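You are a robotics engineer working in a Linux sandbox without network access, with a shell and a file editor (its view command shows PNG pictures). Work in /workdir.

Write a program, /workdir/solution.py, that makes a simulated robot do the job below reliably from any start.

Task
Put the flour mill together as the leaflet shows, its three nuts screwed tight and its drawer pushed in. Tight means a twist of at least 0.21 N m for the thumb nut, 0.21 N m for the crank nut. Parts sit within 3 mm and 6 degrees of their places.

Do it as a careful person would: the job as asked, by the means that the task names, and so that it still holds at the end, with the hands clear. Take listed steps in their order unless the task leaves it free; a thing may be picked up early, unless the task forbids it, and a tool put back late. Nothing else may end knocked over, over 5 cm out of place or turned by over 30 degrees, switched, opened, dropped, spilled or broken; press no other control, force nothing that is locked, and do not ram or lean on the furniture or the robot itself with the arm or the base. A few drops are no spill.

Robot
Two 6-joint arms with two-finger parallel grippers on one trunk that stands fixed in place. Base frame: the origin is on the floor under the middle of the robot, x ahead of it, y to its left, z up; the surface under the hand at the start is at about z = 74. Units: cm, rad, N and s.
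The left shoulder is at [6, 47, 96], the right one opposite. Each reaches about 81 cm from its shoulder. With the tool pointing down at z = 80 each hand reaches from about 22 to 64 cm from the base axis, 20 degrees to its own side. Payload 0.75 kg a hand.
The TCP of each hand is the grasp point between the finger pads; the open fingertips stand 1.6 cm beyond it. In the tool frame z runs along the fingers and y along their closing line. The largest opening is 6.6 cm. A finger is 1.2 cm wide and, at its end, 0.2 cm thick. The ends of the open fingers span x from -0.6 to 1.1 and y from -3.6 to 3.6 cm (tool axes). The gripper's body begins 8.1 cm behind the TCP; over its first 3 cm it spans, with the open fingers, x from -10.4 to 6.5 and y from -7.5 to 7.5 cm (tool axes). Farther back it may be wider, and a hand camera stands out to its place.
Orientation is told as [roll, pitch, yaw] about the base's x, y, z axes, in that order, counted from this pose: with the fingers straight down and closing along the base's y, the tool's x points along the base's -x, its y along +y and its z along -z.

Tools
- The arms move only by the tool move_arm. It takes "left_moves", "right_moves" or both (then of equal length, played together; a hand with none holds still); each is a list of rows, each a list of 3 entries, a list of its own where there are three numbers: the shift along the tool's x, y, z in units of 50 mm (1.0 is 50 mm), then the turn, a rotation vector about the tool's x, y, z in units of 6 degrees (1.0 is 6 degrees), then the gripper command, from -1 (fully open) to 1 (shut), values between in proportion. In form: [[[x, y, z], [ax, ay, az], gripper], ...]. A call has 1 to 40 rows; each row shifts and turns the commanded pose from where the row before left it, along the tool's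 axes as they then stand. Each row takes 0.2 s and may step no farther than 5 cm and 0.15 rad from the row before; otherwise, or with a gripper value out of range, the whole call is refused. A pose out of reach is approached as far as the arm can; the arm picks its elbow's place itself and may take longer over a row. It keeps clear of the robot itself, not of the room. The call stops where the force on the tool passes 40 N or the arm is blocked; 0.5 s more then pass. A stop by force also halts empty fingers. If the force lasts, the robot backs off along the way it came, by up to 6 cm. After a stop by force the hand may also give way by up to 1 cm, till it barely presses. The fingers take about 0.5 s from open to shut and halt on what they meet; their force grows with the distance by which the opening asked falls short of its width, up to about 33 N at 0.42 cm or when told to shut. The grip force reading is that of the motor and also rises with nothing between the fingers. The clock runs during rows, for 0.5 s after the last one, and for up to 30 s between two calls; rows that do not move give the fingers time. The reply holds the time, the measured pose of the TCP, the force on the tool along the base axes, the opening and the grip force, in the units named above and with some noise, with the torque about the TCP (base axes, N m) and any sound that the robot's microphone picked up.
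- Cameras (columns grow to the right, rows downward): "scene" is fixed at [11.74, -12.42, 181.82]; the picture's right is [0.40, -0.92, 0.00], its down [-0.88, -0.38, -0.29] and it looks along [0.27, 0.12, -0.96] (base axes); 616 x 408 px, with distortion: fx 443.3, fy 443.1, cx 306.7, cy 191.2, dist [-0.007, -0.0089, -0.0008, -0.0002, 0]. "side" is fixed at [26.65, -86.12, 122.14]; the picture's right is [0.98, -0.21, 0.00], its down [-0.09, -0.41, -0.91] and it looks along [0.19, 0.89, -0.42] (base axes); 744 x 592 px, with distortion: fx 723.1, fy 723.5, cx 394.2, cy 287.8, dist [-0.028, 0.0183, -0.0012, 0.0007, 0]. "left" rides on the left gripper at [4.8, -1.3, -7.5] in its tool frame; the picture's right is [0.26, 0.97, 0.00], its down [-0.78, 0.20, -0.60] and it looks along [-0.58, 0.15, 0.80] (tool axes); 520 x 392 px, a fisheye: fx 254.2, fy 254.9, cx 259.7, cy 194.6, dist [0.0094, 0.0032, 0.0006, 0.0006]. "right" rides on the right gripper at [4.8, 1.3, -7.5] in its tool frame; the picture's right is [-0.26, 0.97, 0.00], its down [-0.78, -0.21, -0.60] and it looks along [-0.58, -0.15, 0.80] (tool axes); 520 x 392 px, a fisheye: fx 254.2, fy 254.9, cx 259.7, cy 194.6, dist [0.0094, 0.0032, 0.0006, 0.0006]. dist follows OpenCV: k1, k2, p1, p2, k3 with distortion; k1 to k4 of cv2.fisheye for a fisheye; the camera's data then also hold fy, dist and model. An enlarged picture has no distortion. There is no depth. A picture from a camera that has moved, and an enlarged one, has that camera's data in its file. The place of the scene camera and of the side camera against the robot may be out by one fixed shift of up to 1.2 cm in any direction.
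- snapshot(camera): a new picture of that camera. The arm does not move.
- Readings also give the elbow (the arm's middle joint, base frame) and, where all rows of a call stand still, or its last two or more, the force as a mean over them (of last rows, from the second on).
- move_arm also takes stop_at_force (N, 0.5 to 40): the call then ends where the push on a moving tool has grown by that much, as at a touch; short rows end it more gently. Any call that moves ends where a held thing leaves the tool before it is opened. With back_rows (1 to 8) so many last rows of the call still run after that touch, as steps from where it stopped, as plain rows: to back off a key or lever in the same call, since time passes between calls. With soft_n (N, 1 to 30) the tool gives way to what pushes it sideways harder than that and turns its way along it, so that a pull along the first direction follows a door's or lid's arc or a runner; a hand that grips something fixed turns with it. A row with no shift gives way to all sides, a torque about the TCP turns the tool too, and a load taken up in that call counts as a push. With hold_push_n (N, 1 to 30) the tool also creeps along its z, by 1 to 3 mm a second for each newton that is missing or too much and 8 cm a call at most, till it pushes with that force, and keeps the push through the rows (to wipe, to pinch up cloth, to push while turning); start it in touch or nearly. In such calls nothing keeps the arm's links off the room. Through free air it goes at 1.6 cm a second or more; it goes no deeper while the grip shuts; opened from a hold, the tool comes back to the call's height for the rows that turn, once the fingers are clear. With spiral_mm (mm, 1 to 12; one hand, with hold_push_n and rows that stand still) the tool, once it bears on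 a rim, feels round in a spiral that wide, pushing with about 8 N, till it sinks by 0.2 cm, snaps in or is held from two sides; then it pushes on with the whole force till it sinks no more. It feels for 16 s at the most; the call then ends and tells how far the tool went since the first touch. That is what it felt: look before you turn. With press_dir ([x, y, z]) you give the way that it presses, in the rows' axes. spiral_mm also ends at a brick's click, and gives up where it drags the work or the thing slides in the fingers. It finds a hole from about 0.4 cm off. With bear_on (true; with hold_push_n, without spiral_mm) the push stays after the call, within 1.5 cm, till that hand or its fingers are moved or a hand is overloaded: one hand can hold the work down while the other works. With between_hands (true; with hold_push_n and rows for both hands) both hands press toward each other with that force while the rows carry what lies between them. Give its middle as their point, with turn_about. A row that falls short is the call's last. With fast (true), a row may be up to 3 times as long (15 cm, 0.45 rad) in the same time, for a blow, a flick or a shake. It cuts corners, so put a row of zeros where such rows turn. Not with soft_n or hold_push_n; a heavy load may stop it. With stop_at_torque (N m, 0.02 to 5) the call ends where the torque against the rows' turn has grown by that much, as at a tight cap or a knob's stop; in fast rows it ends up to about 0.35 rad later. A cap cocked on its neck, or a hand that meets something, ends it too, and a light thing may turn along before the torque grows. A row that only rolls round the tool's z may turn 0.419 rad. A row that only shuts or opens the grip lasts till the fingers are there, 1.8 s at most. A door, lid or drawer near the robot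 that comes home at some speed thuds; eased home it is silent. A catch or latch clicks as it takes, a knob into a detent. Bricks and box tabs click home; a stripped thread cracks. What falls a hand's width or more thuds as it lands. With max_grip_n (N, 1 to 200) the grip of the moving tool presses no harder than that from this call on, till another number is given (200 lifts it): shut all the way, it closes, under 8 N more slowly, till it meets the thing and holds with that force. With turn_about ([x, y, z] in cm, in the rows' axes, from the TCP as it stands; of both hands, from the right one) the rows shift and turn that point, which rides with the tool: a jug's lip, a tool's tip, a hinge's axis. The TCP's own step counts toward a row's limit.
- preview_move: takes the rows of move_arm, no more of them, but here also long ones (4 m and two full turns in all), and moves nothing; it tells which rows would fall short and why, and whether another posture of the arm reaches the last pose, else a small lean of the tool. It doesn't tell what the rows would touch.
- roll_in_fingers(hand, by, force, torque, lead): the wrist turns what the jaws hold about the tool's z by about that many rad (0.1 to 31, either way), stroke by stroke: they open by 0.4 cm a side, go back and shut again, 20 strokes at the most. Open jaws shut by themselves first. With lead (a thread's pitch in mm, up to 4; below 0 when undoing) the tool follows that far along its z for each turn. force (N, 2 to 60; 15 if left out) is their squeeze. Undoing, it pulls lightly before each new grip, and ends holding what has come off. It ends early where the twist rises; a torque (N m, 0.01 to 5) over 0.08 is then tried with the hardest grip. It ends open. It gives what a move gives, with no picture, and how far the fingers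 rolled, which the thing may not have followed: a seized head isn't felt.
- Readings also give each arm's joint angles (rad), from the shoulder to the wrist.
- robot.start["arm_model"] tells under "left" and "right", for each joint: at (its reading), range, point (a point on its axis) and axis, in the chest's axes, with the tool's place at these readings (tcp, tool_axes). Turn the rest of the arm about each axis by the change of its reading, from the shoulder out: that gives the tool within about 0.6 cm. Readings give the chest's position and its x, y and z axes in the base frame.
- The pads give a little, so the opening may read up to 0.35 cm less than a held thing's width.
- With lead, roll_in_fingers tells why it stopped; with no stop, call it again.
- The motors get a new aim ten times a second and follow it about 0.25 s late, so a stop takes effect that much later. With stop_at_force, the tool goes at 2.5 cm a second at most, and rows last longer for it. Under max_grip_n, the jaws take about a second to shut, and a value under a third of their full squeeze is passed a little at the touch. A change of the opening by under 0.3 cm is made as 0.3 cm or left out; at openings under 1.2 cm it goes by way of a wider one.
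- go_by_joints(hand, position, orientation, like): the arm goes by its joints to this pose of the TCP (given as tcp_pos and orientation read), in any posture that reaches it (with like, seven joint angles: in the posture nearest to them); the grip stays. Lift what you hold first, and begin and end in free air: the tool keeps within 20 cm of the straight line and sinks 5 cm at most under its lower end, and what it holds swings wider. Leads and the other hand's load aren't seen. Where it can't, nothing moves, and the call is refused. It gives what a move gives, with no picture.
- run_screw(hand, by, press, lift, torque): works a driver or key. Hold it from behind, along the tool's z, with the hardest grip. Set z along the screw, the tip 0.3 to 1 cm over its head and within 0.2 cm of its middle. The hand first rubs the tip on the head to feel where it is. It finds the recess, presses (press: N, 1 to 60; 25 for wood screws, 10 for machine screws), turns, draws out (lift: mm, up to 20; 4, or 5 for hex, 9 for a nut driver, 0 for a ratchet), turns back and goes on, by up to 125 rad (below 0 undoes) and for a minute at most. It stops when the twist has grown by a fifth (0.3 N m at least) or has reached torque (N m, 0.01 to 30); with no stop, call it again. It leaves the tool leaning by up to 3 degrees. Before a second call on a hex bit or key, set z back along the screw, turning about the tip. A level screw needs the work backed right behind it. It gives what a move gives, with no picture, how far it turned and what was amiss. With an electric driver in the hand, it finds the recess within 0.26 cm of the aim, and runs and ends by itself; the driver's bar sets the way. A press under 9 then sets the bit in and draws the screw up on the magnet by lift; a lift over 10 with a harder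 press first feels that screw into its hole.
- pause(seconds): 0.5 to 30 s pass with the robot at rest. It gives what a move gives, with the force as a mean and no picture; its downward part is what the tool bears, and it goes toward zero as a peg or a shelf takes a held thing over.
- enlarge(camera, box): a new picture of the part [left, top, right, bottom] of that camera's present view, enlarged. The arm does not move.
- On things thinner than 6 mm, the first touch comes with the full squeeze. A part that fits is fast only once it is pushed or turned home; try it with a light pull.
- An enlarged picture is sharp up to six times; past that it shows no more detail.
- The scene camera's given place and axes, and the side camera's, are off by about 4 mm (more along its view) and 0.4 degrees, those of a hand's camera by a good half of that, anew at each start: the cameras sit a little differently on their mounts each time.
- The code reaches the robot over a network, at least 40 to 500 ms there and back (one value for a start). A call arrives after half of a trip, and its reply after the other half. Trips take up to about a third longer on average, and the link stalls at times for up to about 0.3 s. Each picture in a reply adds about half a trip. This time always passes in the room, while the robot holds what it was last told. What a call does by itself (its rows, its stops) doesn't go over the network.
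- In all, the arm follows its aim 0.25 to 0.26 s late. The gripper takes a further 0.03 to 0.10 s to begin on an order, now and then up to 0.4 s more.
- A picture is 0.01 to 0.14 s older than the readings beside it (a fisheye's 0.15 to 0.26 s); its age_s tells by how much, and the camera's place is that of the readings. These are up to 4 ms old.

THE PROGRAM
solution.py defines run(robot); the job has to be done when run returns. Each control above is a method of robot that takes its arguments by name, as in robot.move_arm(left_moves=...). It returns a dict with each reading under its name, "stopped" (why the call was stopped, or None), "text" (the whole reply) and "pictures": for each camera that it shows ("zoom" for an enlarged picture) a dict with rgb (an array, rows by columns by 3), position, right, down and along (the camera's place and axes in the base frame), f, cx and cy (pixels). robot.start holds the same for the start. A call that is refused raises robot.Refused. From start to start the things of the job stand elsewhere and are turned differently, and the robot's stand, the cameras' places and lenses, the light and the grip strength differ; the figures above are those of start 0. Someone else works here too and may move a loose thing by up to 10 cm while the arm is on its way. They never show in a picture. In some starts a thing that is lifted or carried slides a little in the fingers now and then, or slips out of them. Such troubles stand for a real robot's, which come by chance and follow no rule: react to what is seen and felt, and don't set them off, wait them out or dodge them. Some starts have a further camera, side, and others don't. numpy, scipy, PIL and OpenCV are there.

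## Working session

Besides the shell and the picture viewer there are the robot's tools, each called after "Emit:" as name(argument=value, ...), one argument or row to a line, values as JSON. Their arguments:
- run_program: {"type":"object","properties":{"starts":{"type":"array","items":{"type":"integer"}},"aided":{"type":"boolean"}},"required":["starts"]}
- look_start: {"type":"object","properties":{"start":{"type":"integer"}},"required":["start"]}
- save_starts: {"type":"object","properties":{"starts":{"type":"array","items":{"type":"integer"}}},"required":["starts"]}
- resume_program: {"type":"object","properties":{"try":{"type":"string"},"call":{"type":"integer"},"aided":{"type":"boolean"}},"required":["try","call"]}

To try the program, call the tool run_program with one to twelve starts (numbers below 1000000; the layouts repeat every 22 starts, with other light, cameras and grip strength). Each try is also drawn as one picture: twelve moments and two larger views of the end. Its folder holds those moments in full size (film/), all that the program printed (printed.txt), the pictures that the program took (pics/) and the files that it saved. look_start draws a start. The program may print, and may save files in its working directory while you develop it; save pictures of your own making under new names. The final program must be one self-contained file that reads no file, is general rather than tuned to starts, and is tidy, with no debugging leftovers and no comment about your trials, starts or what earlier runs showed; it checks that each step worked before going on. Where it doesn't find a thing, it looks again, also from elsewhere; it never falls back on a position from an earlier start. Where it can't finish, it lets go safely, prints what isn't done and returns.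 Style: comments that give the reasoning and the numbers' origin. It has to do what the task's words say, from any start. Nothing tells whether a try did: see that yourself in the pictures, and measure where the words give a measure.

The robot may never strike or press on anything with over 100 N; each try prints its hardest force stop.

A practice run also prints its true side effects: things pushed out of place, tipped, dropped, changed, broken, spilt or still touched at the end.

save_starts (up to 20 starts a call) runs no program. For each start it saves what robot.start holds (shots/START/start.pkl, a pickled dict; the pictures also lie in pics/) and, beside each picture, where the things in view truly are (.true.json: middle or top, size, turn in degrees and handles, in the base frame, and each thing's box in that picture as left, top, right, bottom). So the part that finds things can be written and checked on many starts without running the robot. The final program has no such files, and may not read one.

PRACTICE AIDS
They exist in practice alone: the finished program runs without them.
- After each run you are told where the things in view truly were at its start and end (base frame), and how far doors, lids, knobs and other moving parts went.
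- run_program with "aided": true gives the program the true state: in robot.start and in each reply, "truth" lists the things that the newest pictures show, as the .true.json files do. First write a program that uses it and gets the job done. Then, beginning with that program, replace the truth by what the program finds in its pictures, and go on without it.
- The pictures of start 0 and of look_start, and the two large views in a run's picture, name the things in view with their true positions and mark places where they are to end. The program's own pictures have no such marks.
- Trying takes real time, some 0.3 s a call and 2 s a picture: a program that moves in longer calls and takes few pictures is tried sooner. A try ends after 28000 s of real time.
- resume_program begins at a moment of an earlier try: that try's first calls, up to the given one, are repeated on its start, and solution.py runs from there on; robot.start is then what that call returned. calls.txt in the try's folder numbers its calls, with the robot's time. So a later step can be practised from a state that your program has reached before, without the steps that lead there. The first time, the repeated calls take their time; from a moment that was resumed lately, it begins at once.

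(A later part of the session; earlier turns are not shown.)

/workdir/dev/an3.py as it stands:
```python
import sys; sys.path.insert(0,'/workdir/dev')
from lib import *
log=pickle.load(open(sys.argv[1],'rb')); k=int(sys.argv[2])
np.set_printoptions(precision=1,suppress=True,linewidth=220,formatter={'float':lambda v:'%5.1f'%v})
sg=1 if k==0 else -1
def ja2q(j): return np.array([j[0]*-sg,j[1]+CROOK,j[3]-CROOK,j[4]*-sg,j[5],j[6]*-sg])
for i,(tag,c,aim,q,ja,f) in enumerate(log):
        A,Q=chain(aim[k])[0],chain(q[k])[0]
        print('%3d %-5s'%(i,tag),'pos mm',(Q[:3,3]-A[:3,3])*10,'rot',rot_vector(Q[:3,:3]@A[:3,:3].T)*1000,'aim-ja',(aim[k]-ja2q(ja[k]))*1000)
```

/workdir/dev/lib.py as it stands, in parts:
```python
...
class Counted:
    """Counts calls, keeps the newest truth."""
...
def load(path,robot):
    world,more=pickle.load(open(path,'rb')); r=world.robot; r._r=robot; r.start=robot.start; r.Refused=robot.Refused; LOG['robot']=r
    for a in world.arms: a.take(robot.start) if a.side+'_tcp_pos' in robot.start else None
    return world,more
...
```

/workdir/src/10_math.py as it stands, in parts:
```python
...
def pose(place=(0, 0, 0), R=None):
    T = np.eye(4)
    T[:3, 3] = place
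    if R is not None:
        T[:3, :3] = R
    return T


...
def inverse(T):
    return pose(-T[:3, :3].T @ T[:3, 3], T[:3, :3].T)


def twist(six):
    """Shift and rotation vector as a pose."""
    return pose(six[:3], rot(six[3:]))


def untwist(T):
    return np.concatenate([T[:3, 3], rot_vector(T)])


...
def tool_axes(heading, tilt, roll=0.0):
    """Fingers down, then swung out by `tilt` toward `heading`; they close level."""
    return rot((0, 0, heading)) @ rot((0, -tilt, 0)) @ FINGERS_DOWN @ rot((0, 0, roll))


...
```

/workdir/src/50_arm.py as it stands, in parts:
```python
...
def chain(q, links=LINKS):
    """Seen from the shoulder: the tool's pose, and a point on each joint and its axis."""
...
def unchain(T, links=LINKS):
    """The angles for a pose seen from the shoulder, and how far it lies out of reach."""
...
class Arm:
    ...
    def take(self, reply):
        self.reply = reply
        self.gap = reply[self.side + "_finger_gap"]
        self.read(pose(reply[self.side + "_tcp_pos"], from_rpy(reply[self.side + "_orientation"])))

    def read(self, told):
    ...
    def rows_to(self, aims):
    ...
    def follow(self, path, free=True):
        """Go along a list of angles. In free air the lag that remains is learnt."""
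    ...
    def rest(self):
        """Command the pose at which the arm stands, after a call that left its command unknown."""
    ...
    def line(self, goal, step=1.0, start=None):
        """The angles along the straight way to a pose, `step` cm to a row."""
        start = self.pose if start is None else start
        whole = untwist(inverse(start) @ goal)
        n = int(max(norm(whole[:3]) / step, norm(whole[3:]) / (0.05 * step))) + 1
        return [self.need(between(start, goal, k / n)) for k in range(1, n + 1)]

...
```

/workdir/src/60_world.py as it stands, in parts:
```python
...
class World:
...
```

```bash
cd /workdir; python dev/an3.py runs/017_start0/log.pkl 0 | grep -v away
```

```text
  0       pos mm [  0.0   2.4 -17.5] rot [ 23.6  34.5  -0.5] aim-ja [ -5.6 -23.4 -16.8   2.3  -5.2  -7.1]
  1 in    pos mm [ -1.3  -1.6  -1.5] rot [  1.9   2.7  -3.6] aim-ja [  5.4  -2.4  -0.8  -2.7   1.8   0.9]
  2 tiny  pos mm [ -1.3  -1.2  -2.0] rot [  3.7   2.1  -3.4] aim-ja [  5.4  -4.4  -0.8  -4.6   1.8   2.9]
  3 tiny  pos mm [ -1.2  -1.0  -2.2] rot [  3.7   2.1  -3.4] aim-ja [  5.4  -4.4  -2.8  -4.7   1.8   2.9]
  4 tiny  pos mm [ -1.2  -1.0  -2.7] rot [  5.2   3.4  -3.4] aim-ja [  5.4  -4.4  -2.8  -4.6   1.8   2.9]
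  5 tiny  pos mm [ -1.4  -1.1  -3.0] rot [  5.2   3.4  -3.4] aim-ja [  5.4  -4.4  -2.8  -4.7  -0.2   2.9]
  6 tiny  pos mm [ -1.4  -1.1  -3.2] rot [  5.2   3.4  -3.4] aim-ja [  5.4  -4.4  -2.8  -4.6  -0.2   2.9]
  7 tiny  pos mm [ -1.5  -1.0  -3.3] rot [  6.8   4.7  -3.4] aim-ja [  5.4  -4.4  -2.8  -4.7  -0.2   2.9]
  8 tiny  pos mm [ -1.5  -1.0  -3.5] rot [  6.8   4.7  -2.4] aim-ja [  5.4  -4.4  -4.8  -4.6  -0.2   2.9]
  9 tiny  pos mm [ -1.6  -0.7  -3.8] rot [  6.8   4.7  -2.4] aim-ja [  5.4  -4.4  -4.8  -4.7  -0.2   2.9]
 10 tiny  pos mm [ -1.7  -0.7  -3.9] rot [  5.7   5.9  -3.6] aim-ja [  5.4  -4.4  -4.8  -4.6  -0.2   2.9]
 11 tiny  pos mm [ -1.7  -0.6  -4.1] rot [  7.3   7.2  -3.6] aim-ja [  5.4  -5.4  -4.8  -4.7  -0.2   2.9]
 12 tiny  pos mm [ -1.7  -0.6  -4.2] rot [  7.2   7.2  -3.6] aim-ja [  5.4  -5.4  -4.8  -4.6  -0.2   2.9]
 13 tiny  pos mm [ -1.8  -0.6  -4.3] rot [  7.3   7.2  -3.6] aim-ja [  5.4  -5.4  -4.8  -4.7  -0.2   2.9]
 14 tiny  pos mm [ -1.6  -0.5  -4.2] rot [  7.2   7.2  -3.6] aim-ja [  5.4  -5.4  -4.8  -4.6  -0.2   2.9]
 15 tiny  pos mm [ -1.6  -0.5  -4.3] rot [  7.3   7.2  -3.6] aim-ja [  5.4  -5.4  -4.8  -4.7  -0.2   2.9]
 16 trail pos mm [ -0.4  -0.1  -2.3] rot [  5.7   5.9  -1.6] aim-ja [  1.4  -5.4   0.2  -4.7  -3.2   2.9]
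 17 trail pos mm [ -0.8  -0.1  -2.2] rot [  5.7   5.9   0.4] aim-ja [  3.4  -4.4   0.2  -7.7  -3.2   7.9]
 18 trail pos mm [ -0.8  -0.7  -3.0] rot [  7.3   7.2  -3.6] aim-ja [  3.4  -5.4   0.2  -4.7  -3.2   0.9]
 19 trail pos mm [ -1.1  -0.7  -0.7] rot [  5.2   3.4  -1.4] aim-ja [  5.4  -2.4   2.2  -7.7  -5.2   6.9]
 20 trail pos mm [ -0.2  -2.5  -1.5] rot [ -0.7   2.7  -6.7] aim-ja [  5.4  -7.4   2.2   0.3  -0.2  -2.1]
 21 trail pos mm [ -0.1  -2.6  -1.8] rot [ -1.0   7.7   0.4] aim-ja [  5.4  -9.4   6.2   0.3  -3.2   4.9]
 22 trail pos mm [ -0.5   0.1  -1.8] rot [  4.2   4.6  -4.6] aim-ja [  0.4  -4.4   0.2   0.3  -3.2  -4.1]
 23 trail pos mm [ -0.5  -0.6  -1.7] rot [  0.6   2.7  -0.2] aim-ja [  1.4  -4.4  -0.8  -0.7   1.8   0.9]
 24 trail pos mm [  1.0  -1.2  -0.5] rot [ -1.2   3.3  -3.3] aim-ja [ -1.6  -7.4   7.2   6.3  -3.2  -6.1]
 25 trail pos mm [ -1.3  -1.8  -2.1] rot [  5.3   3.4  -7.4] aim-ja [  5.4  -5.4   2.2  -0.7  -3.2  -2.1]
 27 joint pos mm [  0.5  -0.0  -0.8] rot [ -2.7   2.0   1.7] aim-ja [  0.4  -2.4   0.2   2.3   1.8  -0.1]
 29 joint pos mm [  0.0  -1.0  -0.6] rot [ -5.0   0.1  -1.3] aim-ja [  0.4  -2.4  -0.8   6.3   3.8  -6.1]
 31 joint pos mm [ -0.1  -0.8  -0.8] rot [ -2.3   4.5  -1.5] aim-ja [  0.4  -4.4   2.2   4.3  -3.2  -2.1]
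 33 joint pos mm [ -0.3  -0.9  -1.1] rot [ -3.5   1.3   1.7] aim-ja [  1.4  -2.4  -2.8   2.3   6.8   0.9]
 35 joint pos mm [ -0.3  -0.8  -1.5] rot [ -1.2   3.3   1.7] aim-ja [  1.4  -4.4   0.2   2.3   1.8   0.9]
 37 joint pos mm [  0.1  -0.6  -1.0] rot [ -1.2   3.3   0.7] aim-ja [  0.4  -4.4   2.2   2.3  -0.2  -0.1]
 39 joint pos mm [ -0.7  -0.6  -1.1] rot [ -4.9   4.5   1.4] aim-ja [  0.4  -2.4  -0.8   4.3   1.8   0.9]
 41 joint pos mm [  0.0  -1.1  -0.7] rot [ -4.9   4.5   3.4] aim-ja [  1.4  -4.4   2.2   4.3  -0.2   2.9]
 42 jup   pos mm [ -1.0  -0.6  -3.1] rot [  3.0   7.5  -3.0] aim-ja [  1.4  -4.4  -1.8   1.3  -0.2  -1.1]
 43 jup   pos mm [ -1.1  -1.1  -2.4] rot [  0.3   5.9  -0.7] aim-ja [  2.4  -3.4  -2.8   2.3   0.8  -0.1]
 44 jup   pos mm [ -1.0  -0.8  -2.0] rot [  2.5   3.0  -3.6] aim-ja [  3.4  -2.4  -1.8  -1.7   1.8   0.9]
 45 jup   pos mm [ -1.5  -0.7  -2.4] rot [  4.4   5.3  -2.3] aim-ja [  4.4  -3.4  -2.8  -0.7  -3.2  -0.1]
 46 jup   pos mm [ -0.9  -0.4  -2.3] rot [  2.5   4.3  -4.0] aim-ja [  1.4  -4.4  -1.8   0.3  -2.2  -2.1]
 47 jup   pos mm [ -0.9  -0.4  -2.3] rot [  1.4   3.9  -3.7] aim-ja [  0.4  -3.4  -1.8   3.3  -1.2  -6.1]
 48 jup   pos mm [ -2.0   0.2  -5.2] rot [  6.2  15.1  -4.7] aim-ja [  0.4  -7.4  -4.8   4.3  -7.2  -7.1]
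 49 jup   pos mm [ -1.2   0.4  -4.4] rot [  7.2  12.2   2.8] aim-ja [  1.4  -6.4  -3.8  -1.7  -4.2   3.9]
 50 jup   pos mm [ -1.3  -0.1  -3.6] rot [  4.5  10.5   3.1] aim-ja [  2.4  -5.4  -2.8  -0.7  -3.2   4.9]
 51 jup   pos mm [ -1.6  -0.4  -3.5] rot [  3.7   8.2  -0.5] aim-ja [  3.4  -4.4  -4.8   0.3  -0.2   0.9]
 52 stop  pos mm [ -0.8  -0.8  -1.9] rot [  4.0   6.3   0.6] aim-ja [  3.4  -6.4   2.2  -3.7  -4.2   3.9]
 53 stop  pos mm [ -1.3  -0.9  -1.5] rot [ -1.7   6.9   0.9] aim-ja [  3.4  -2.4   0.2   3.3  -2.2   2.9]
 54 stop  pos mm [ -0.8  -2.1  -1.1] rot [ -2.7   5.0  -1.6] aim-ja [  3.4  -4.4   2.2   5.3  -0.2  -1.1]
 55 stop  pos mm [ -0.8  -0.2  -2.7] rot [  1.4   6.3   0.5] aim-ja [  1.4  -4.4  -3.8   0.3   1.8   0.9]
 56 stop  pos mm [ -2.9  -1.2  -3.2] rot [  3.1  12.1  -1.7] aim-ja [  4.4  -2.4  -3.8   0.3  -4.2   3.9]
 57 stop  pos mm [ -1.7   0.6  -1.4] rot [  3.0   7.6   0.5] aim-ja [  1.4   0.6  -3.8  -1.7  -4.2   3.9]
 58 stop  pos mm [ -0.5  -1.5  -2.5] rot [  2.6   1.8   0.3] aim-ja [  6.4  -6.4   0.2  -6.7   2.8   7.9]
 59 stop  pos mm [ -0.7  -1.3  -2.6] rot [ -1.6   3.7   2.5] aim-ja [  4.4  -4.4  -1.8   0.3   4.8   5.9]
 60 stop  pos mm [  0.2  -1.2  -2.7] rot [  2.0   5.6  -1.9] aim-ja [  1.4  -8.4   0.2   3.3   1.8  -4.1]
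 61 stop  pos mm [  0.1  -0.8  -1.9] rot [  2.5   5.0   1.6] aim-ja [  3.4  -6.4   2.2  -3.7  -0.2   5.9]
 62 fast  pos mm [  0.2  -0.5  -2.4] rot [ -1.2   6.3  -1.6] aim-ja [ -0.6  -6.4   0.2   5.3   1.8  -6.1]
 63 fast  pos mm [ -1.3  -2.0  -1.6] rot [  1.0   3.7   0.6] aim-ja [  6.4  -4.4   0.2  -1.7   1.8   5.9]
 64 fast  pos mm [ -0.4  -1.4  -1.9] rot [  1.0   3.7   3.6] aim-ja [  3.4  -4.4   0.2  -1.7   1.8   5.9]
 65 fast  pos mm [ -0.2  -1.6  -1.2] rot [ -4.3   6.9   6.8] aim-ja [  1.4  -6.4   3.2   2.3  -0.2   9.9]
 66 fast  pos mm [  0.4  -1.3  -2.6] rot [ -4.0   5.0   0.9] aim-ja [ -0.6  -8.4   0.2   9.3   2.8  -6.1]
 67 fast  pos mm [ -0.2  -1.9  -1.7] rot [  5.2   1.8   1.4] aim-ja [  8.4  -8.4   3.2 -11.7   1.8  12.9]
 68 fast  pos mm [ -0.1  -2.0  -2.1] rot [ -1.3   1.8   5.6] aim-ja [  6.4  -6.4  -1.8  -3.7   8.8  10.9]
 69 fast  pos mm [ -1.3  -1.7  -3.4] rot [  2.5   5.0   1.6] aim-ja [  6.4  -6.4  -3.8  -3.7   4.8   7.9]
 70 fast  pos mm [ -0.5  -1.4  -2.9] rot [ -0.1   5.0   0.5] aim-ja [  3.4  -6.4  -1.8   0.3   4.8   2.9]
 71 fast  pos mm [  0.4  -3.7  -1.5] rot [ -0.1   5.0   4.5] aim-ja [ 10.4 -11.4   9.2  -6.7   1.8  16.9]
```

```bash
cd /workdir; cat > solution.py <<'EOF'
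import sys; sys.path.insert(0,'/workdir/dev')
import lib
from lib import *
def run(robot):
    robot=Counted(robot); w=World(robot); w.surroundings=[]
    L,R=w.arms
    for a in w.arms: a.rest()
    L.follow(L.line(pose((40,22,104),tool_axes(-50*DEG,35*DEG)),3))
    R.follow(R.line(pose((35,-25,104),tool_axes(20*DEG,0)),3))
    log=[]
    def note(tag,r):
        for a in w.arms: a.take(r)
        log.append((tag,r['clock'],[a.aim.copy() for a in w.arms],[a.q.copy() for a in w.arms],[r[a.side+'_joint angles'] for a in w.arms],[r[a.side+'_ft_force'] for a in w.arms]))
    def go(dls,tag='',**kw):
        note(tag,robot.move_arm(**{a.side+'_moves':a.rows_to([a.aim+d for d in np.cumsum(dls,0)]) for a in w.arms},**kw))
    def cart(six,tag):
        note(tag,robot.move_arm(**{a.side+'_moves':a.rows_to([unchain(chain(a.aim)[0]@twist(np.array(six,float)))[0]]) for a in w.arms}))
    e=np.eye(6)/1000
    robot.pause(seconds=15)
    for k in range(30): go([e[5]],'j6')
    for k in range(30): go([e[4]],'j5')
    for k in range(30): go([e[0]*.7],'j1')
    for k in range(30): cart((0,0,0,0,0.001,0),'pitch')
    for k in range(30): cart((0,0.03,0,0,0,0),'y')
    pickle.dump(log,open('log.pkl','wb'))
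EOF
cat > dev/an5.py <<'EOF'
import sys; sys.path.insert(0,'/workdir/dev')
from lib import *
log=pickle.load(open(sys.argv[1],'rb'))
def ja2q(j,sg): return np.array([j[0]*-sg,j[1]+CROOK,j[3]-CROOK,j[4]*-sg,j[5],j[6]*-sg])
f=lambda v:' '.join('%3d'%round(x) if round(x) else '  .' for x in v)
for i in range(1,len(log)):
    s='%3d %-5s'%(i,log[i][0])
    for k,sg in ((0,1),(1,-1)):
        P,Q=chain(log[i-1][3][k])[0],chain(log[i][3][k])[0]; d=untwist(inverse(P)@Q)
        s+=' | '+f((ja2q(log[i][4][k],sg)-ja2q(log[i-1][4][k],sg))*1000)+' : '+f(np.r_[d[:3]*100,d[3:]*1000])
    print(s)
EOF
```

```text
(no output)
```

Emit:
run_program(
  starts=[0],
)

```text
start 0: the program ran to its end; ended at 136 s after 155 calls; force stops 0; side effects: none; picture: runs/018_start0/film.png
truly, at the start (base frame, cm): flour mill base middle [46.5, -2.0, 83.5], turned -92.0 degrees; flour drawer middle [38.0, -36.5, 76.2], turned 87.0 degrees; bushing middle [46.3, 39.1, 76.9], turned -93.0 degrees; bushing middle [46.0, 33.1, 76.9], turned -93.0 degrees; spindle middle [52.5, 22.8, 82.1], turned -93.0 degrees; cone burr middle [45.1, 25.7, 77.6], turned -93.0 degrees; burr housing middle [29.4, -10.7, 76.3], turned -30.0 degrees; hopper middle [39.7, -24.7, 76.6], turned -153.0 degrees; spacer middle [53.8, 38.8, 80.4], turned -93.0 degrees; spacer middle [53.5, 32.8, 80.4], turned -93.0 degrees; bridge bar middle [38.5, 33.5, 77.2], turned -93.0 degrees; crank middle [48.8, -26.3, 76.9], turned 87.0 degrees; thumb nut middle [34.8, 11.6, 74.7], turned 65.0 degrees; thumb nut middle [30.4, 1.7, 74.7], turned -32.0 degrees; crank nut middle [38.4, 21.5, 77.3], turned 87.0 degrees; mill parts board middle [45.9, 30.1, 76.0], turned -93.0 degrees
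truly, at the end (base frame, cm): flour mill base middle [46.5, -2.0, 83.5], turned -92.0 degrees; flour drawer middle [38.0, -36.5, 76.2], turned 87.0 degrees; bushing middle [46.3, 39.1, 76.9], turned -93.0 degrees; bushing middle [46.0, 33.1, 76.9], turned -93.0 degrees; spindle middle [52.5, 22.8, 82.1], turned -93.0 degrees; cone burr middle [45.1, 25.7, 77.6], turned -93.0 degrees; burr housing middle [29.4, -10.7, 76.3], turned -30.0 degrees; hopper middle [39.7, -24.7, 76.6], turned -153.0 degrees; spacer middle [53.8, 38.8, 80.4], turned -93.0 degrees; spacer middle [53.5, 32.8, 80.4], turned -93.0 degrees; bridge bar middle [38.5, 33.5, 77.2], turned -93.0 degrees; crank middle [48.8, -26.3, 76.9], turned 87.0 degrees; thumb nut middle [34.8, 11.6, 74.7], turned 65.0 degrees; thumb nut middle [30.4, 1.7, 74.7], turned -32.0 degrees; crank nut middle [38.4, 21.5, 77.3], turned 87.0 degrees; mill parts board middle [45.9, 30.1, 76.0], turned -93.0 degrees
```

```bash
cd /workdir; python dev/an5.py runs/018_start0/log.pkl
```

```text
  1 j6    |   .   .   .   .   .   . :   1   .   1   .   .   . |   .   .   .   .   .   . :   .   .   .   .   .   .
  2 j6    |   .   .   .   .   .   . :   1   1   .   .   .   . |  -2   .   .   .   .   . :   .  -1   .   .   .   .
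  3 j6    |   .   .   2   .   .   . :   .   .   .   .   .   . |   .   .   .   .   .   . :   .   .  -1   .   .   .
  4 j6    |   .   .   .   .   .   . :   1   .   1   .   .   . |   .  -1   .   .   .   . :   .   .   .   .   .   .
  5 j6    |   .   .   .   .   .   . :   1   .   1   .   .   . |   .   .   .   .   .   . :   .   .  -1   .   .   .
  6 j6    |   .   .   .   .   .   . :   .   .   .   .   .   . |   .   .   .   .   .   8 :   .   .   .   .   .   8
  7 j6    |  -3   .   .  12   .  -7 :   5   7  -1  -6   4   4 |   .   .   .   .   .   . :   1   .   .   .   .   .
  8 j6    |   .   .   .   .   .   . :  -1  -1   .   .   .   . |   .   .   .   .   .   . :   .   .  -1   .   .   .
  9 j6    |   1   .   .  -9   .  15 :  -3 -11  -2   4  -2   8 |   .   .   2   .  -1   . :   .   .   1   .  -2   .
 10 j6    |   .   .   .   .   .   . :   .   .   .   .   .   . |   .   .   .   .   .   . :   .   .   .   .   .   .
 11 j6    |   .   .   .   .   .   . :   .   .   .   .   .   . |   .   .   .   .   .   . :   .   .  -1   .   .   .
 12 j6    |   .   .   .   .   .   . :   1   .   1   .   .   . |   .   .   .   2   .   . :   .   .  -1   .   .   .
 13 j6    |   .   .   .   .   .   . :  -1   1   .   .   .   . |   .   .   .   .   1   2 :   2   .  -1  -2   1   2
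 14 j6    |   .   .   .   .   .   . :   .   .   .   .   .   . |   .  -2  -2   .   .   . :   .  -1  -1   .   .   2
 15 j6    |   .   .   .   .   .   . :   1   .   1   .   .   . |   .   .   .   .   .   . :   .   .  -1   .   .   .
 16 j6    |   .   .   .   .   .   . :   .   .   .   .   .   . |   .   .   .   .   .   . :   .   .  -1   .   .   .
 17 j6    |   .   .   .   .   .   . :   .   .   .   .   .   . |   .   .   .   .   .   . :   .   1  -1   .   .   .
 18 j6    |   .   .   .   4  -7   . :  -8  11   3  -2  -3   4 |   .   .   .   .   2   . :  -1   .  -1   .   .   .
 19 j6    |   .   .   .   .  -2   . :  -1   1   .  -2  -2   . |   .   .   .   .   .   4 :   .  -1   .   .   .   4
 20 j6    |   .   .   2   .   .   . :   1   .   2   .   .   . |   .   .   .   .   .   . :   1   .   .   .   .   .
 21 j6    |   .   .   .   .   5   9 :   9  -6  -1   4   6   7 |   .   .   .   .   .   . :   .   .   .   .   .   .
 22 j6    |   .   .   .   .   .   . :   .   .   .   .   .   . |   .   .   .   1   .   5 :   .   1  -3  -1   1   5
 23 j6    |   .   .   .   .   .   . :   .   .   .   .   .   . |   .   .   .   .   .   . :  -1   .   .   .   .   .
 24 j6    |   .   .   .   .   .   . :   .   .   .   .   .   . |   .   .   .   .   .   . :   .   .  -1   .   .   .
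 25 j6    |   .   .  -2   .   .   . :   .   .   .   .   .   . |   .   .   .   .   .   . :   .   1   .   .   .   .
 26 j6    |   .   .   .   .   .   . :   .   .   .   .   .   . |   .   .  -2   .   .   . :   .   .  -1   .   .   .
 27 j6    |   .   .   .   .   .   . :   1   .   1   .   .   . |   .   .   .   .   .   . :   .   .  -1   .   .   .
 28 j6    |   .   .   .   .   .   . :   .   .   .   .   .   . |   .   .   .   .   .   3 :   .  -1   .   .   .   3
 29 j6    |   .   .   .   .   2   . :   .   .   .   .   .   . |   .   .   .  -1   .   6 :  -2  -5  -1   3  -1   5
 30 j5    |   .   .   .   .   .   . :   .   .   .   .   .   . |   .   .   .   .   .   . :   .   .  -1   .  -2   .
 31 j5    |   .   .   .   .   .   . :   .   .   .   .   .   . |   .   .   .   .   2   1 :   2   2   .   .   .   .
 32 j5    |   .   .   .   .   .   . :   .   .   .   .   .   . |   .   .   .   .   .   . :   .   .   .   .   .   .
 33 j5    |   .   .   .   .   .   . :   1   .   1   .   .   . |   .   .   .   .   .   . :   3   1   .   .   2   .
 34 j5    |   .   .   2   .   3   7 :   9  -6  -2   3   5   8 |   .   .   .   .   .   . :   1   .   .   .   .   .
 35 j5    |   .   .   .  -2   .   . :   1  -1   .   .   .   . |   .   .   .   .   .   . :   .   .   .   .   .   .
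 36 j5    |   .   .   .   .   .   . :   1   1   .   .   .   . |   .   .   .   .   .   . :   .   .  -1   .   .   .
 37 j5    |   .   .   .   .   .   . :   .   .   .   .   .   . |   .   .   .  -2   .   . :   .   .   1   .   .   .
 38 j5    |   .   .   .   .   .   . :  -1   .   1   .  -2   . |   .   .   .   .   .   . :   1  -1   .   .   .   .
 39 j5    |   .   .   .   .  -1   . :   2   .   .   .   2   . |   .   .   .   .   .   . :   1  -1   .   .   .   .
 40 j5    |   .   .   .   5   5  -4 :  12   .   3  -3   5  -2 |   .   .   2   .   .   . :   .   .   .   .   .   .
 41 j5    |   .   .   .   .   .   . :   .   .   .   .   .   . |   .  -2   .   .   .   . :   1  -1   1   .   .   .
 42 j5    |   .   .   .   .   .   . :   .   .   .   .   .   . |   .   .   .   .   9   . :  16  -6  -2   4   9   1
 43 j5    |   .   .   .   .   .   . :   .   .   .   .   .   . |   .   .   .   .   .   . :   .   .   .   .   .   .
 44 j5    |   .   .   1   .   .   . :   1  -1   .   .   .   . |   .   .   .   .   1   . :   1  -1  -1   .   .   .
 45 j5    |   .   .   .   .   .   . :   1  -1   .   .   .   . |   .   .   .   .   .   . :   .   .   .   .   .   .
 46 j5    |   .   .   .  -7   2   . :   .  -8  -2   7   .  -2 |   .   .   .   .   .   . :   2   .   3   .   .   .
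 47 j5    |   .   .   .   .   .   . :   1  -1   .   .   .   . |   .   .   .   .   .   . :   .  -1   .   .   .   .
 48 j5    |   .   .   .   .   7   9 :  12  -8   2   2   7   7 |   .   .   2   .   .   . :   1  -1   1   .   2   .
 49 j5    |   .   .   .  -1   .   . :   .  -1   .   1  -2  -1 |   .   .   .   .   .   . :   1   .   .   1   .   .
 50 j5    |   .   .   .   .   .   . :   .   .   .   .   .   . |   .   .   .   .   .   . :   .  -1   .   .   .   .
 51 j5    |   .   .   .   .   .   . :   1   .   1   .   .   . |   .   .   .   .   .   . :   1   1   2   .   .   .
 52 j5    |   .   .   .   .   .   . :   .   .   .   .   .   . |   .   .   .   .   .   . :   1  -1   .   .   .   .
 53 j5    |   .   .   .   .   .   . :   1   1   .   .   .   . |   .   .   .   3   7  -1 :  13  -1  -1  -1   9   .
 54 j5    |   .   .   2   .   .   . :   .   .   .   .   .   . |   .   .   .   .   .   . :   .   .   .   .   .   .
 55 j5    |   .   .   .   3   3  -2 :   7   3   .   .   5   . |   .   .   .   .   .   . :   .  -1   .   .   .   .
 56 j5    |   .   .   .   2   2  -1 :   2   .   .   .   2   . |   .  -2   .  -3   2   . :   2  -6  -2   4   .   .
 57 j5    |   .   .  -2   .   .   . :   .   .   .   .   .   . |   .   .   .   .   .   . :   .   .   .   .   .   .
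 58 j5    |   .   .   2   .   .   . :   1  -1   .   .   .   . |   .   .   .   .   .   . :   1  -1   .   .   .   .
 59 j5    |   .   .   .   .   .   . :   1   1   .   .   .   . |   .   .   .   .   .   . :   .   .   .   .   .   .
 60 j1    |   .   .   .   .   .   . :   1  -1   .   .   .   . |   .   .   1   .   .   . :   1  -1   .   .   .   .
 61 j1    |   .   .   .   .   .   . :   .   .   .   .   .   . |   .   .   .   .   .   . :   1  -1   1   .   .   .
 62 j1    |   .   .   .   .   .   . :   .   .   .   .   .   . |   .   .   .   .   .   1 :   2   3  -1   .   .   .
 63 j1    |   .   .   .   .   .   1 :   1   .   1  -1   .   2 |   .   .   .   .   .   . :   1   .   .   .   .   .
 64 j1    |   2   .   .  -2   .   4 :   6   9  -2   1   .   1 |   2   .   .   .   .   . :   .  -1   .   .   .   .
 65 j1    |   .   .   .   .   .   . :   1   1   .  -1   .  -2 |   .   .   .   .   .   . :   1   .   .   .   .   .
 66 j1    |   .   .   .  -3   .  -2 :   .  -4   .   3   .  -3 |   .   .   2   .   .   . :   1   .   1   .   .   .
 67 j1    |   .   .   .   .   .   . :   .   .   .  -1   .  -2 |   .   .   .   .   .   . :   .  -1   .   .   2   .
 68 j1    |   4   .   .  -2   2   . :   3   8   .   .   .  -3 |   .  -1   .   .   .   . :   1   1   .   .   .   .
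 69 j1    |   .   .   .   .   .   . :   1   .   1   .   .   . |   .   .   .   .   2   . :   1  -1  -1   .   .   .
 70 j1    |   3   .   .  -2   .   2 :   2   8  -4   .   .  -3 |   1   .   .   .   .  -1 :   3  15   3  -1  -1  -6
 71 j1    |   .   .   .   .   .   . :   1  -1   .   .   .   . |   2   .   .   2   .   . :   1   .   .   .   .   .
 72 j1    |   .   .   .   .   .   . :   1   1   .   .   .   . |   .   .   .   .   .   . :   .   .  -1   .   .   .
 73 j1    |   4   .   .  -3   1   5 :   .   6   .   1  -2   2 |   .   .   .   .   .   . :   1   .   .   .   .   .
 74 j1    |   .   .   .   .   .   . :   1   1   .   .   2   . |   .   .   .   .   .   . :   .   .   .   .   .   .
 75 j1    |   .   .   2   .   .   . :   1   .   1   .   .   . |   .   .   .   .   .   . :   1  -1   .   .   .   .
 76 j1    |   .   .   .   .   .   . :   1   .  -1   .   .   . |   .   .   .   .   .   . :   4   3   .   .   .  -1
 77 j1    |   1   .   .  -2   .   4 :   1   8  -1   .   .   . |   .   .   2   .   .   . :   1   .   1   .   .   .
 78 j1    |   .   .   .   .   .   1 :   .   .   .   .   .   . |   .   .   .   .   .   . :   .   .   .   .   .   .
 79 j1    |   2   .   .   .   .   . :   4   7  -2   .   .   . |   2   .   .   .   .   . :   1  -1   .   .   2   .
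 80 j1    |   .   .   .   7   .  -8 :   4  12   1  -7   2  -4 |   .   .   .   .   .   . :   1   7  -1   .   .  -2
 81 j1    |   .   .   .   .   .   . :   .   .   .   2   .   . |   1  -2   .   .   .   . :   2   1   .   .   .   .
 82 j1    |   .   .   .   .   .   . :   1   .   1   .   .   . |   .   .   .   .   .   . :   2   4   .   .   .   .
 83 j1    |   .   .   .   .   4   . :   5  -3   .   .   3   . |   7   .   .  -4   2   . :   9  16   .   2   .  -7
 84 j1    |   .   .   .   .   .   . :   1   1   .   .   .   . |   .   .   .   2   .   . :   1   1   .   .   .   .
 85 j1    |   .   .   .   .   .   . :  -1   1   .   .   .   . |   .   .   .   .   .   . :   1   .   .   .   .   .
 86 j1    |   4   .   .   .   .   3 :   2   8  -2  -1   .   1 |   .   .   .   .   .   . :   .   .  -1   .   .   .
 87 j1    |   .   .   .   .   .  -5 :   1   .   1   1   .  -4 |   .   .   .   .   .   . :   .   .   .   .   .   .
 88 j1    |   .   .   .   .   .   . :   1   1   .   .   .   . |   .   .   .   .   .   . :   1  -1   .   .   .   .
 89 j1    |   1   .   .   .   .   . :   1   7  -2  -1   .  -2 |   .   .   .   .   .   . :   .   .   .   .   .   .
 90 pitch |   .   .   .   .   .   . :   .   .   .   .   .   . |   .   .   .   .   .   . :   1   .   .   .   .   .
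 91 pitch |   .   .   .   .   .   . :   .   .   .   .   .   . |   .   .   .   .   .   . :   .   .   .   .   .   .
 92 pitch |   .   .   .   .  -2   . :  -1   1   .   .   .   . |   .   .   .   .   .   . :   .   .  -1   .   .   .
 93 pitch |   .   .   .   .   .   . :   .   .   .   .   .   . |   .   .   2   .   .   . :   .   .   .   .   .   .
 94 pitch |   .   .   .   .   .   . :   1   1   .   .   .   . |   .   .   .   .   .   . :   1   .   .   .   2   .
 95 pitch |   .   .   .   .   .   . :   .   .   .   .   .   . |   .   .   .   .   .   . :   .   .   .   .   .   .
 96 pitch |   .   .   .   2   4   . :   6  -1   1   .   4   . |   .   .  -2   2   3   . :   4  -1   .  -2   2   .
 97 pitch |   .   .  -2   .   1   . :  -1   .  -1   .   .   . |   .   .   .   1   5   . :   8   4  -4   .   5   .
 98 pitch |   .   .   .   .   .   . :  -1   1   .   .   .   . |   .   .   .   .   .   . :   .   .  -1   .   .   .
 99 pitch |   .   .   .   .   .   . :   .   .   .   .   .   . |   .   .   .   .   .   . :   .   1  -1   .   .   .
100 pitch |   .   .   .   .   .   . :   .   .   .   .   .   . |   .   .   .   .   .   . :  -1   .  -1   .   .   .
101 pitch |   .   .   .   .   .   . :  -1   1  -1   .   .   . |   .   .  -2   .   .   . :   .   .  -1   .   .   .
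102 pitch |   .   .   .   .   .   . :   .   .   .   .   .   . |   .   .   .   .   .   . :   .   .  -1   .   .   .
103 pitch |   .   2   .   1   7   . :  12  -3   .   1   7   2 |   .   .   .   .   .   . :  -1   1   .   .   .   .
104 pitch |   .   .   .   .   .   . :  -1   1  -1   .  -2   . |   .   .   .   2   .   . :   2  -2   1   .   .   .
105 pitch |   .   .  -2   .   .   . :  -1   1  -1   .   .   . |   .   .   .   .   .   . :   .   .  -1   .   .   .
106 pitch |   .   .   .   .   .   . :  -1   1   .   .   .   . |   .   .   .   2   6   . :  10   4  -2  -1   5   .
107 pitch |   .   .   .  11   2 -14 :  11  11  -2  -5   7  -8 |   .   .  -2   .   .   . :   .   1  -1   .  -2   .
108 pitch |   .   .   .   .   .   . :  -2   .   .  -2  -2   . |   .   .   .   2   1   . :   .   .  -1   .   2   .
109 pitch |   .   .  -1   .   .   . :  -2   1  -1   .   .   . |   .   .   .   .   .   . :  -1   .  -1   .   .   .
110 pitch |   .   .   .   .   2   . :  -1  -1   .   .   .   . |   .   3  -5  -2   7   . :   2  -1   2   1   7   .
111 pitch |   .   .   .   .   .   . :  -2   .   .   .   .   . |   .   2   .   .   .   . :  -1   .   .   .   .   .
112 pitch |   .   3  -6   5   5  -4 :   1   4   4   1   5   2 |   .   .   .   .   .   . :  -1   1  -1   .  -2   .
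113 pitch |  -1   .   .   2   .  -1 :  -1  -3   3  -1   2  -2 |   .   .   .   .   .   . :  -1   1  -1   .   .   .
114 pitch |   .   2   .   .   .   . :  -1  -1  -1   .   .   . |   .   .  -2   .   .   . :  -1   .  -1   .   .   .
115 pitch |   .   .  -1   .   .   . :  -1   1  -1   .   .   . |   .   .   .   .   .   . :  -1   .  -1   .   .   .
116 pitch |   .   .   .   .   2   . :  -2  -1   .   1   .   2 |  -3   .   .   3   4  -4 :   4  -2   .  -2   4  -2
117 pitch |   .   .  -2   5   3  -6 :   4   2  -1  -3   5  -2 |   .   .   .   .   .   . :  -3  -1   1   .   .   .
118 pitch |  -2   .  -2   .   2   . :  -2   .   .   .   .   . |   .   .  -1   .   .   . :   .   1   .   .   .   .
119 pitch |   .   .   .   .   .   . :  -2   .   .   .   .   . |   .   .   .   .   .   . :  -1   .  -1  -1   .   .
120 y     |   .   2   .   .   .   . :  -1   .  -1   1  -1   2 |   .   2   .   .   .   . :   .   .  -1   .   .   .
121 y     |   .   .   .   .   .   . :  -1   .   1   .   .   . |   .   .   .   .   2   . :  -1   .   .   .   .   2
122 y     |   .   .  -2   .   .   . :   2   .   3  -1   1  -2 |   .   .  -2   .   .   . :   .   1  -1   .   .   .
123 y     |   .   .   .   .   .   . :  -2   .  -1   1   .   2 |   .   .   .   .   .   . :   .   .  -1   .   .   .
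124 y     |   .   1   .   .   .   . :  -1   1  -1   .   .   . |   .   .   .   2   .   . :   .   1   1   .   .  -2
125 y     |   .   .   .   .   2   . :   .   .   .   .   .   . |   .   .   .   .   .   . :  -1   .  -1   .   .   .
126 y     |   2   .  -1   .   .   4 :   1   7  -3   1   .   3 |   .   .  -2   .   .   . :   .   1  -1   .   .   .
127 y     |   .   .   .   .   .   . :  -2   .   .   .   .   . |   2   .   .   .   .   . :   .   1   .   .   .   .
128 y     |   1   .   .   .   .   2 :   2   4  -1   .   .   . |   1   2   .   .   1   4 :   2  12   2   1   2   .
129 y     |   .   .   .   .   .   . :  -1   1  -1   .   .   . |   2   .   .   .   .   . :   .   .  -1  -1   .   .
130 y     |   2   .  -2  -2   1   1 :   1   4   1   .   .   . |   .   .  -2   .   .   . :  -1   1  -1   .   .   .
131 y     |   .   .   .   .   .   . :  -2   .   .   .   .   . |   .   .   .   .   .   . :   .   2   .   .   .   .
132 y     |   2   .   .   .   .   2 :   2   5  -1   .   .   . |   .   3  -1   .   .   . :  -5   2   2   .   .   .
133 y     |   2   .   .  -1   2   2 :  -1   4  -2   .   .   . |   .   .  -2   .   .   1 :   .   2   .   .   .   .
134 y     |   1   2   .  -2   .   3 :   .   4   2   .   .   . |   4   .   .   .   .   2 :   4  13   .   1   .   .
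135 y     |   .   .  -2   .   .   . :  -1   .  -1   .   .   . |   .   2   .   .   .   . :  -1   1   .  -1   .   .
136 y     |   .   .   .   .   .   . :  -1   1   .   .   .   . |   .   .   .   .   .   2 :   .   1  -1   .   .   .
137 y     |   .   .   .  -2   .   2 :   2   3   2   .   .  -1 |   .   .  -2   .   .   . :   .   1  -1   .   .   .
138 y     |   2   2   .   .   .   . :   .   5   .  -1   .   . |   3   .   .   .   .   3 :   1   9   3   1   .   .
139 y     |   .   .   .   .   .   . :  -1   .  -1   .   .   . |   .   .   .   .   .   . :  -1   1  -1  -1   .   .
140 y     |   2   .  -2   .   .   2 :  -2   6  -2   1   .   . |   .   .   .   .   .   . :   .   .   .   .   .   2
141 y     |   .   .   .   .   .   . :  -1   1  -1   .   .   . |   .   .   .   .   .   . :   .   1  -1   .   .   .
142 y     |   2   .   .  -2   2   2 :   .   4   .   .   .   . |   .   .  -2   .   2   . :  -1   1   .   .   .   .
143 y     |   .   .   .   .   .   . :  -1   1  -1   .   .   . |   .   2   .   .   .   . :   .   .  -1   .   .  -2
144 y     |   1   .   .   .   .   1 :   3   5   3   .   .   . |   4   .   .   .   .   4 :   2  11   4   1   .   2
145 y     |   .   3  -1   .   .   . :   2   1   8   .   2   . |   .   .   .   .   .   . :  -1   .  -1  -1   .   .
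146 y     |   .   .   .  -1   2   2 :   .   3  -1   .   .   . |   .   .   .   .   .   . :   .   1   .   .   .   .
147 y     |   2   .   .   .   .   2 :  -1   3   .   .   .   . |   .   .  -1   .   .   . :  -1   .  -1   .   .   .
148 y     |   2   .  -2  -2   .   2 :  -1   2  -1   .   .   . |   3   1   .   .   .   3 :   2  10   2   1   .   .
149 y     |   .   .   .   .   .   1 :   .   1  -1   .   .   . |   .   .   .   .   .   . :  -1   1  -1  -1   .   .
```

```bash
cd /workdir; python - <<'EOF'
s=open('solution.py').read()
i=s.index("    e=np.eye(6)/1000")
s=s[:i]+'''    def raw(rows,tag): note(tag,robot.move_arm(left_moves=rows,right_moves=rows))
    Z=[[0,0,0],[0,0,0],-1]
    for k in range(12): raw([[[0,.5,.5],[0,0,0],-1],Z,Z,[[0,-.25,-.25],[0,0,0],-1],[[0,-.25,-.25],[0,0,0],-1]],'shift')
    for k in range(12): raw([[[0,0,0],[.7,.7,0],-1],Z,Z,[[0,0,0],[-.35,-.35,0],-1],[[0,0,0],[-.35,-.35,0],-1]],'turn')
    for k in range(8):
        raw([[[0,.5,.5],[0,0,0],-1]],'away'); raw([[[0,-.25,-.25],[0,0,0],-1],[[0,-.25,-.25],[0,0,0],-1]],'two')
    pickle.dump(log,open('log.pkl','wb'))
'''
open('solution.py','w').write(s)
EOF
```

```text
(no output)
```

Emit:
run_program(
  starts=[0],
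)

```text
start 0: the program ran to its end; ended at 57 s after 44 calls; force stops 0; side effects: none; picture: runs/019_start0/film.png
truly, at the start (base frame, cm): flour mill base middle [46.5, -2.0, 83.5], turned -92.0 degrees; flour drawer middle [38.0, -36.5, 76.2], turned 87.0 degrees; bushing middle [46.3, 39.1, 76.9], turned -93.0 degrees; bushing middle [46.0, 33.1, 76.9], turned -93.0 degrees; spindle middle [52.5, 22.8, 82.1], turned -93.0 degrees; cone burr middle [45.1, 25.7, 77.6], turned -93.0 degrees; burr housing middle [29.4, -10.7, 76.3], turned -30.0 degrees; hopper middle [39.7, -24.7, 76.6], turned -153.0 degrees; spacer middle [53.8, 38.8, 80.4], turned -93.0 degrees; spacer middle [53.5, 32.8, 80.4], turned -93.0 degrees; bridge bar middle [38.5, 33.5, 77.2], turned -93.0 degrees; crank middle [48.8, -26.3, 76.9], turned 87.0 degrees; thumb nut middle [34.8, 11.6, 74.7], turned 65.0 degrees; thumb nut middle [30.4, 1.7, 74.7], turned -32.0 degrees; crank nut middle [38.4, 21.5, 77.3], turned 87.0 degrees; mill parts board middle [45.9, 30.1, 76.0], turned -93.0 degrees
truly, at the end (base frame, cm): flour mill base middle [46.5, -2.0, 83.5], turned -92.0 degrees; flour drawer middle [38.0, -36.5, 76.2], turned 87.0 degrees; bushing middle [46.3, 39.1, 76.9], turned -93.0 degrees; bushing middle [46.0, 33.1, 76.9], turned -93.0 degrees; spindle middle [52.5, 22.8, 82.1], turned -93.0 degrees; cone burr middle [45.1, 25.7, 77.6], turned -93.0 degrees; burr housing middle [29.4, -10.7, 76.3], turned -30.0 degrees; hopper middle [39.7, -24.7, 76.6], turned -153.0 degrees; spacer middle [53.8, 38.8, 80.4], turned -93.0 degrees; spacer middle [53.5, 32.8, 80.4], turned -93.0 degrees; bridge bar middle [38.5, 33.5, 77.2], turned -93.0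 degrees; crank middle [48.8, -26.3, 76.9], turned 87.0 degrees; thumb nut middle [34.8, 11.6, 74.7], turned 65.0 degrees; thumb nut middle [30.4, 1.7, 74.7], turned -32.0 degrees; crank nut middle [38.4, 21.5, 77.3], turned 87.0 degrees; mill parts board middle [45.9, 30.1, 76.0], turned -93.0 degrees
```

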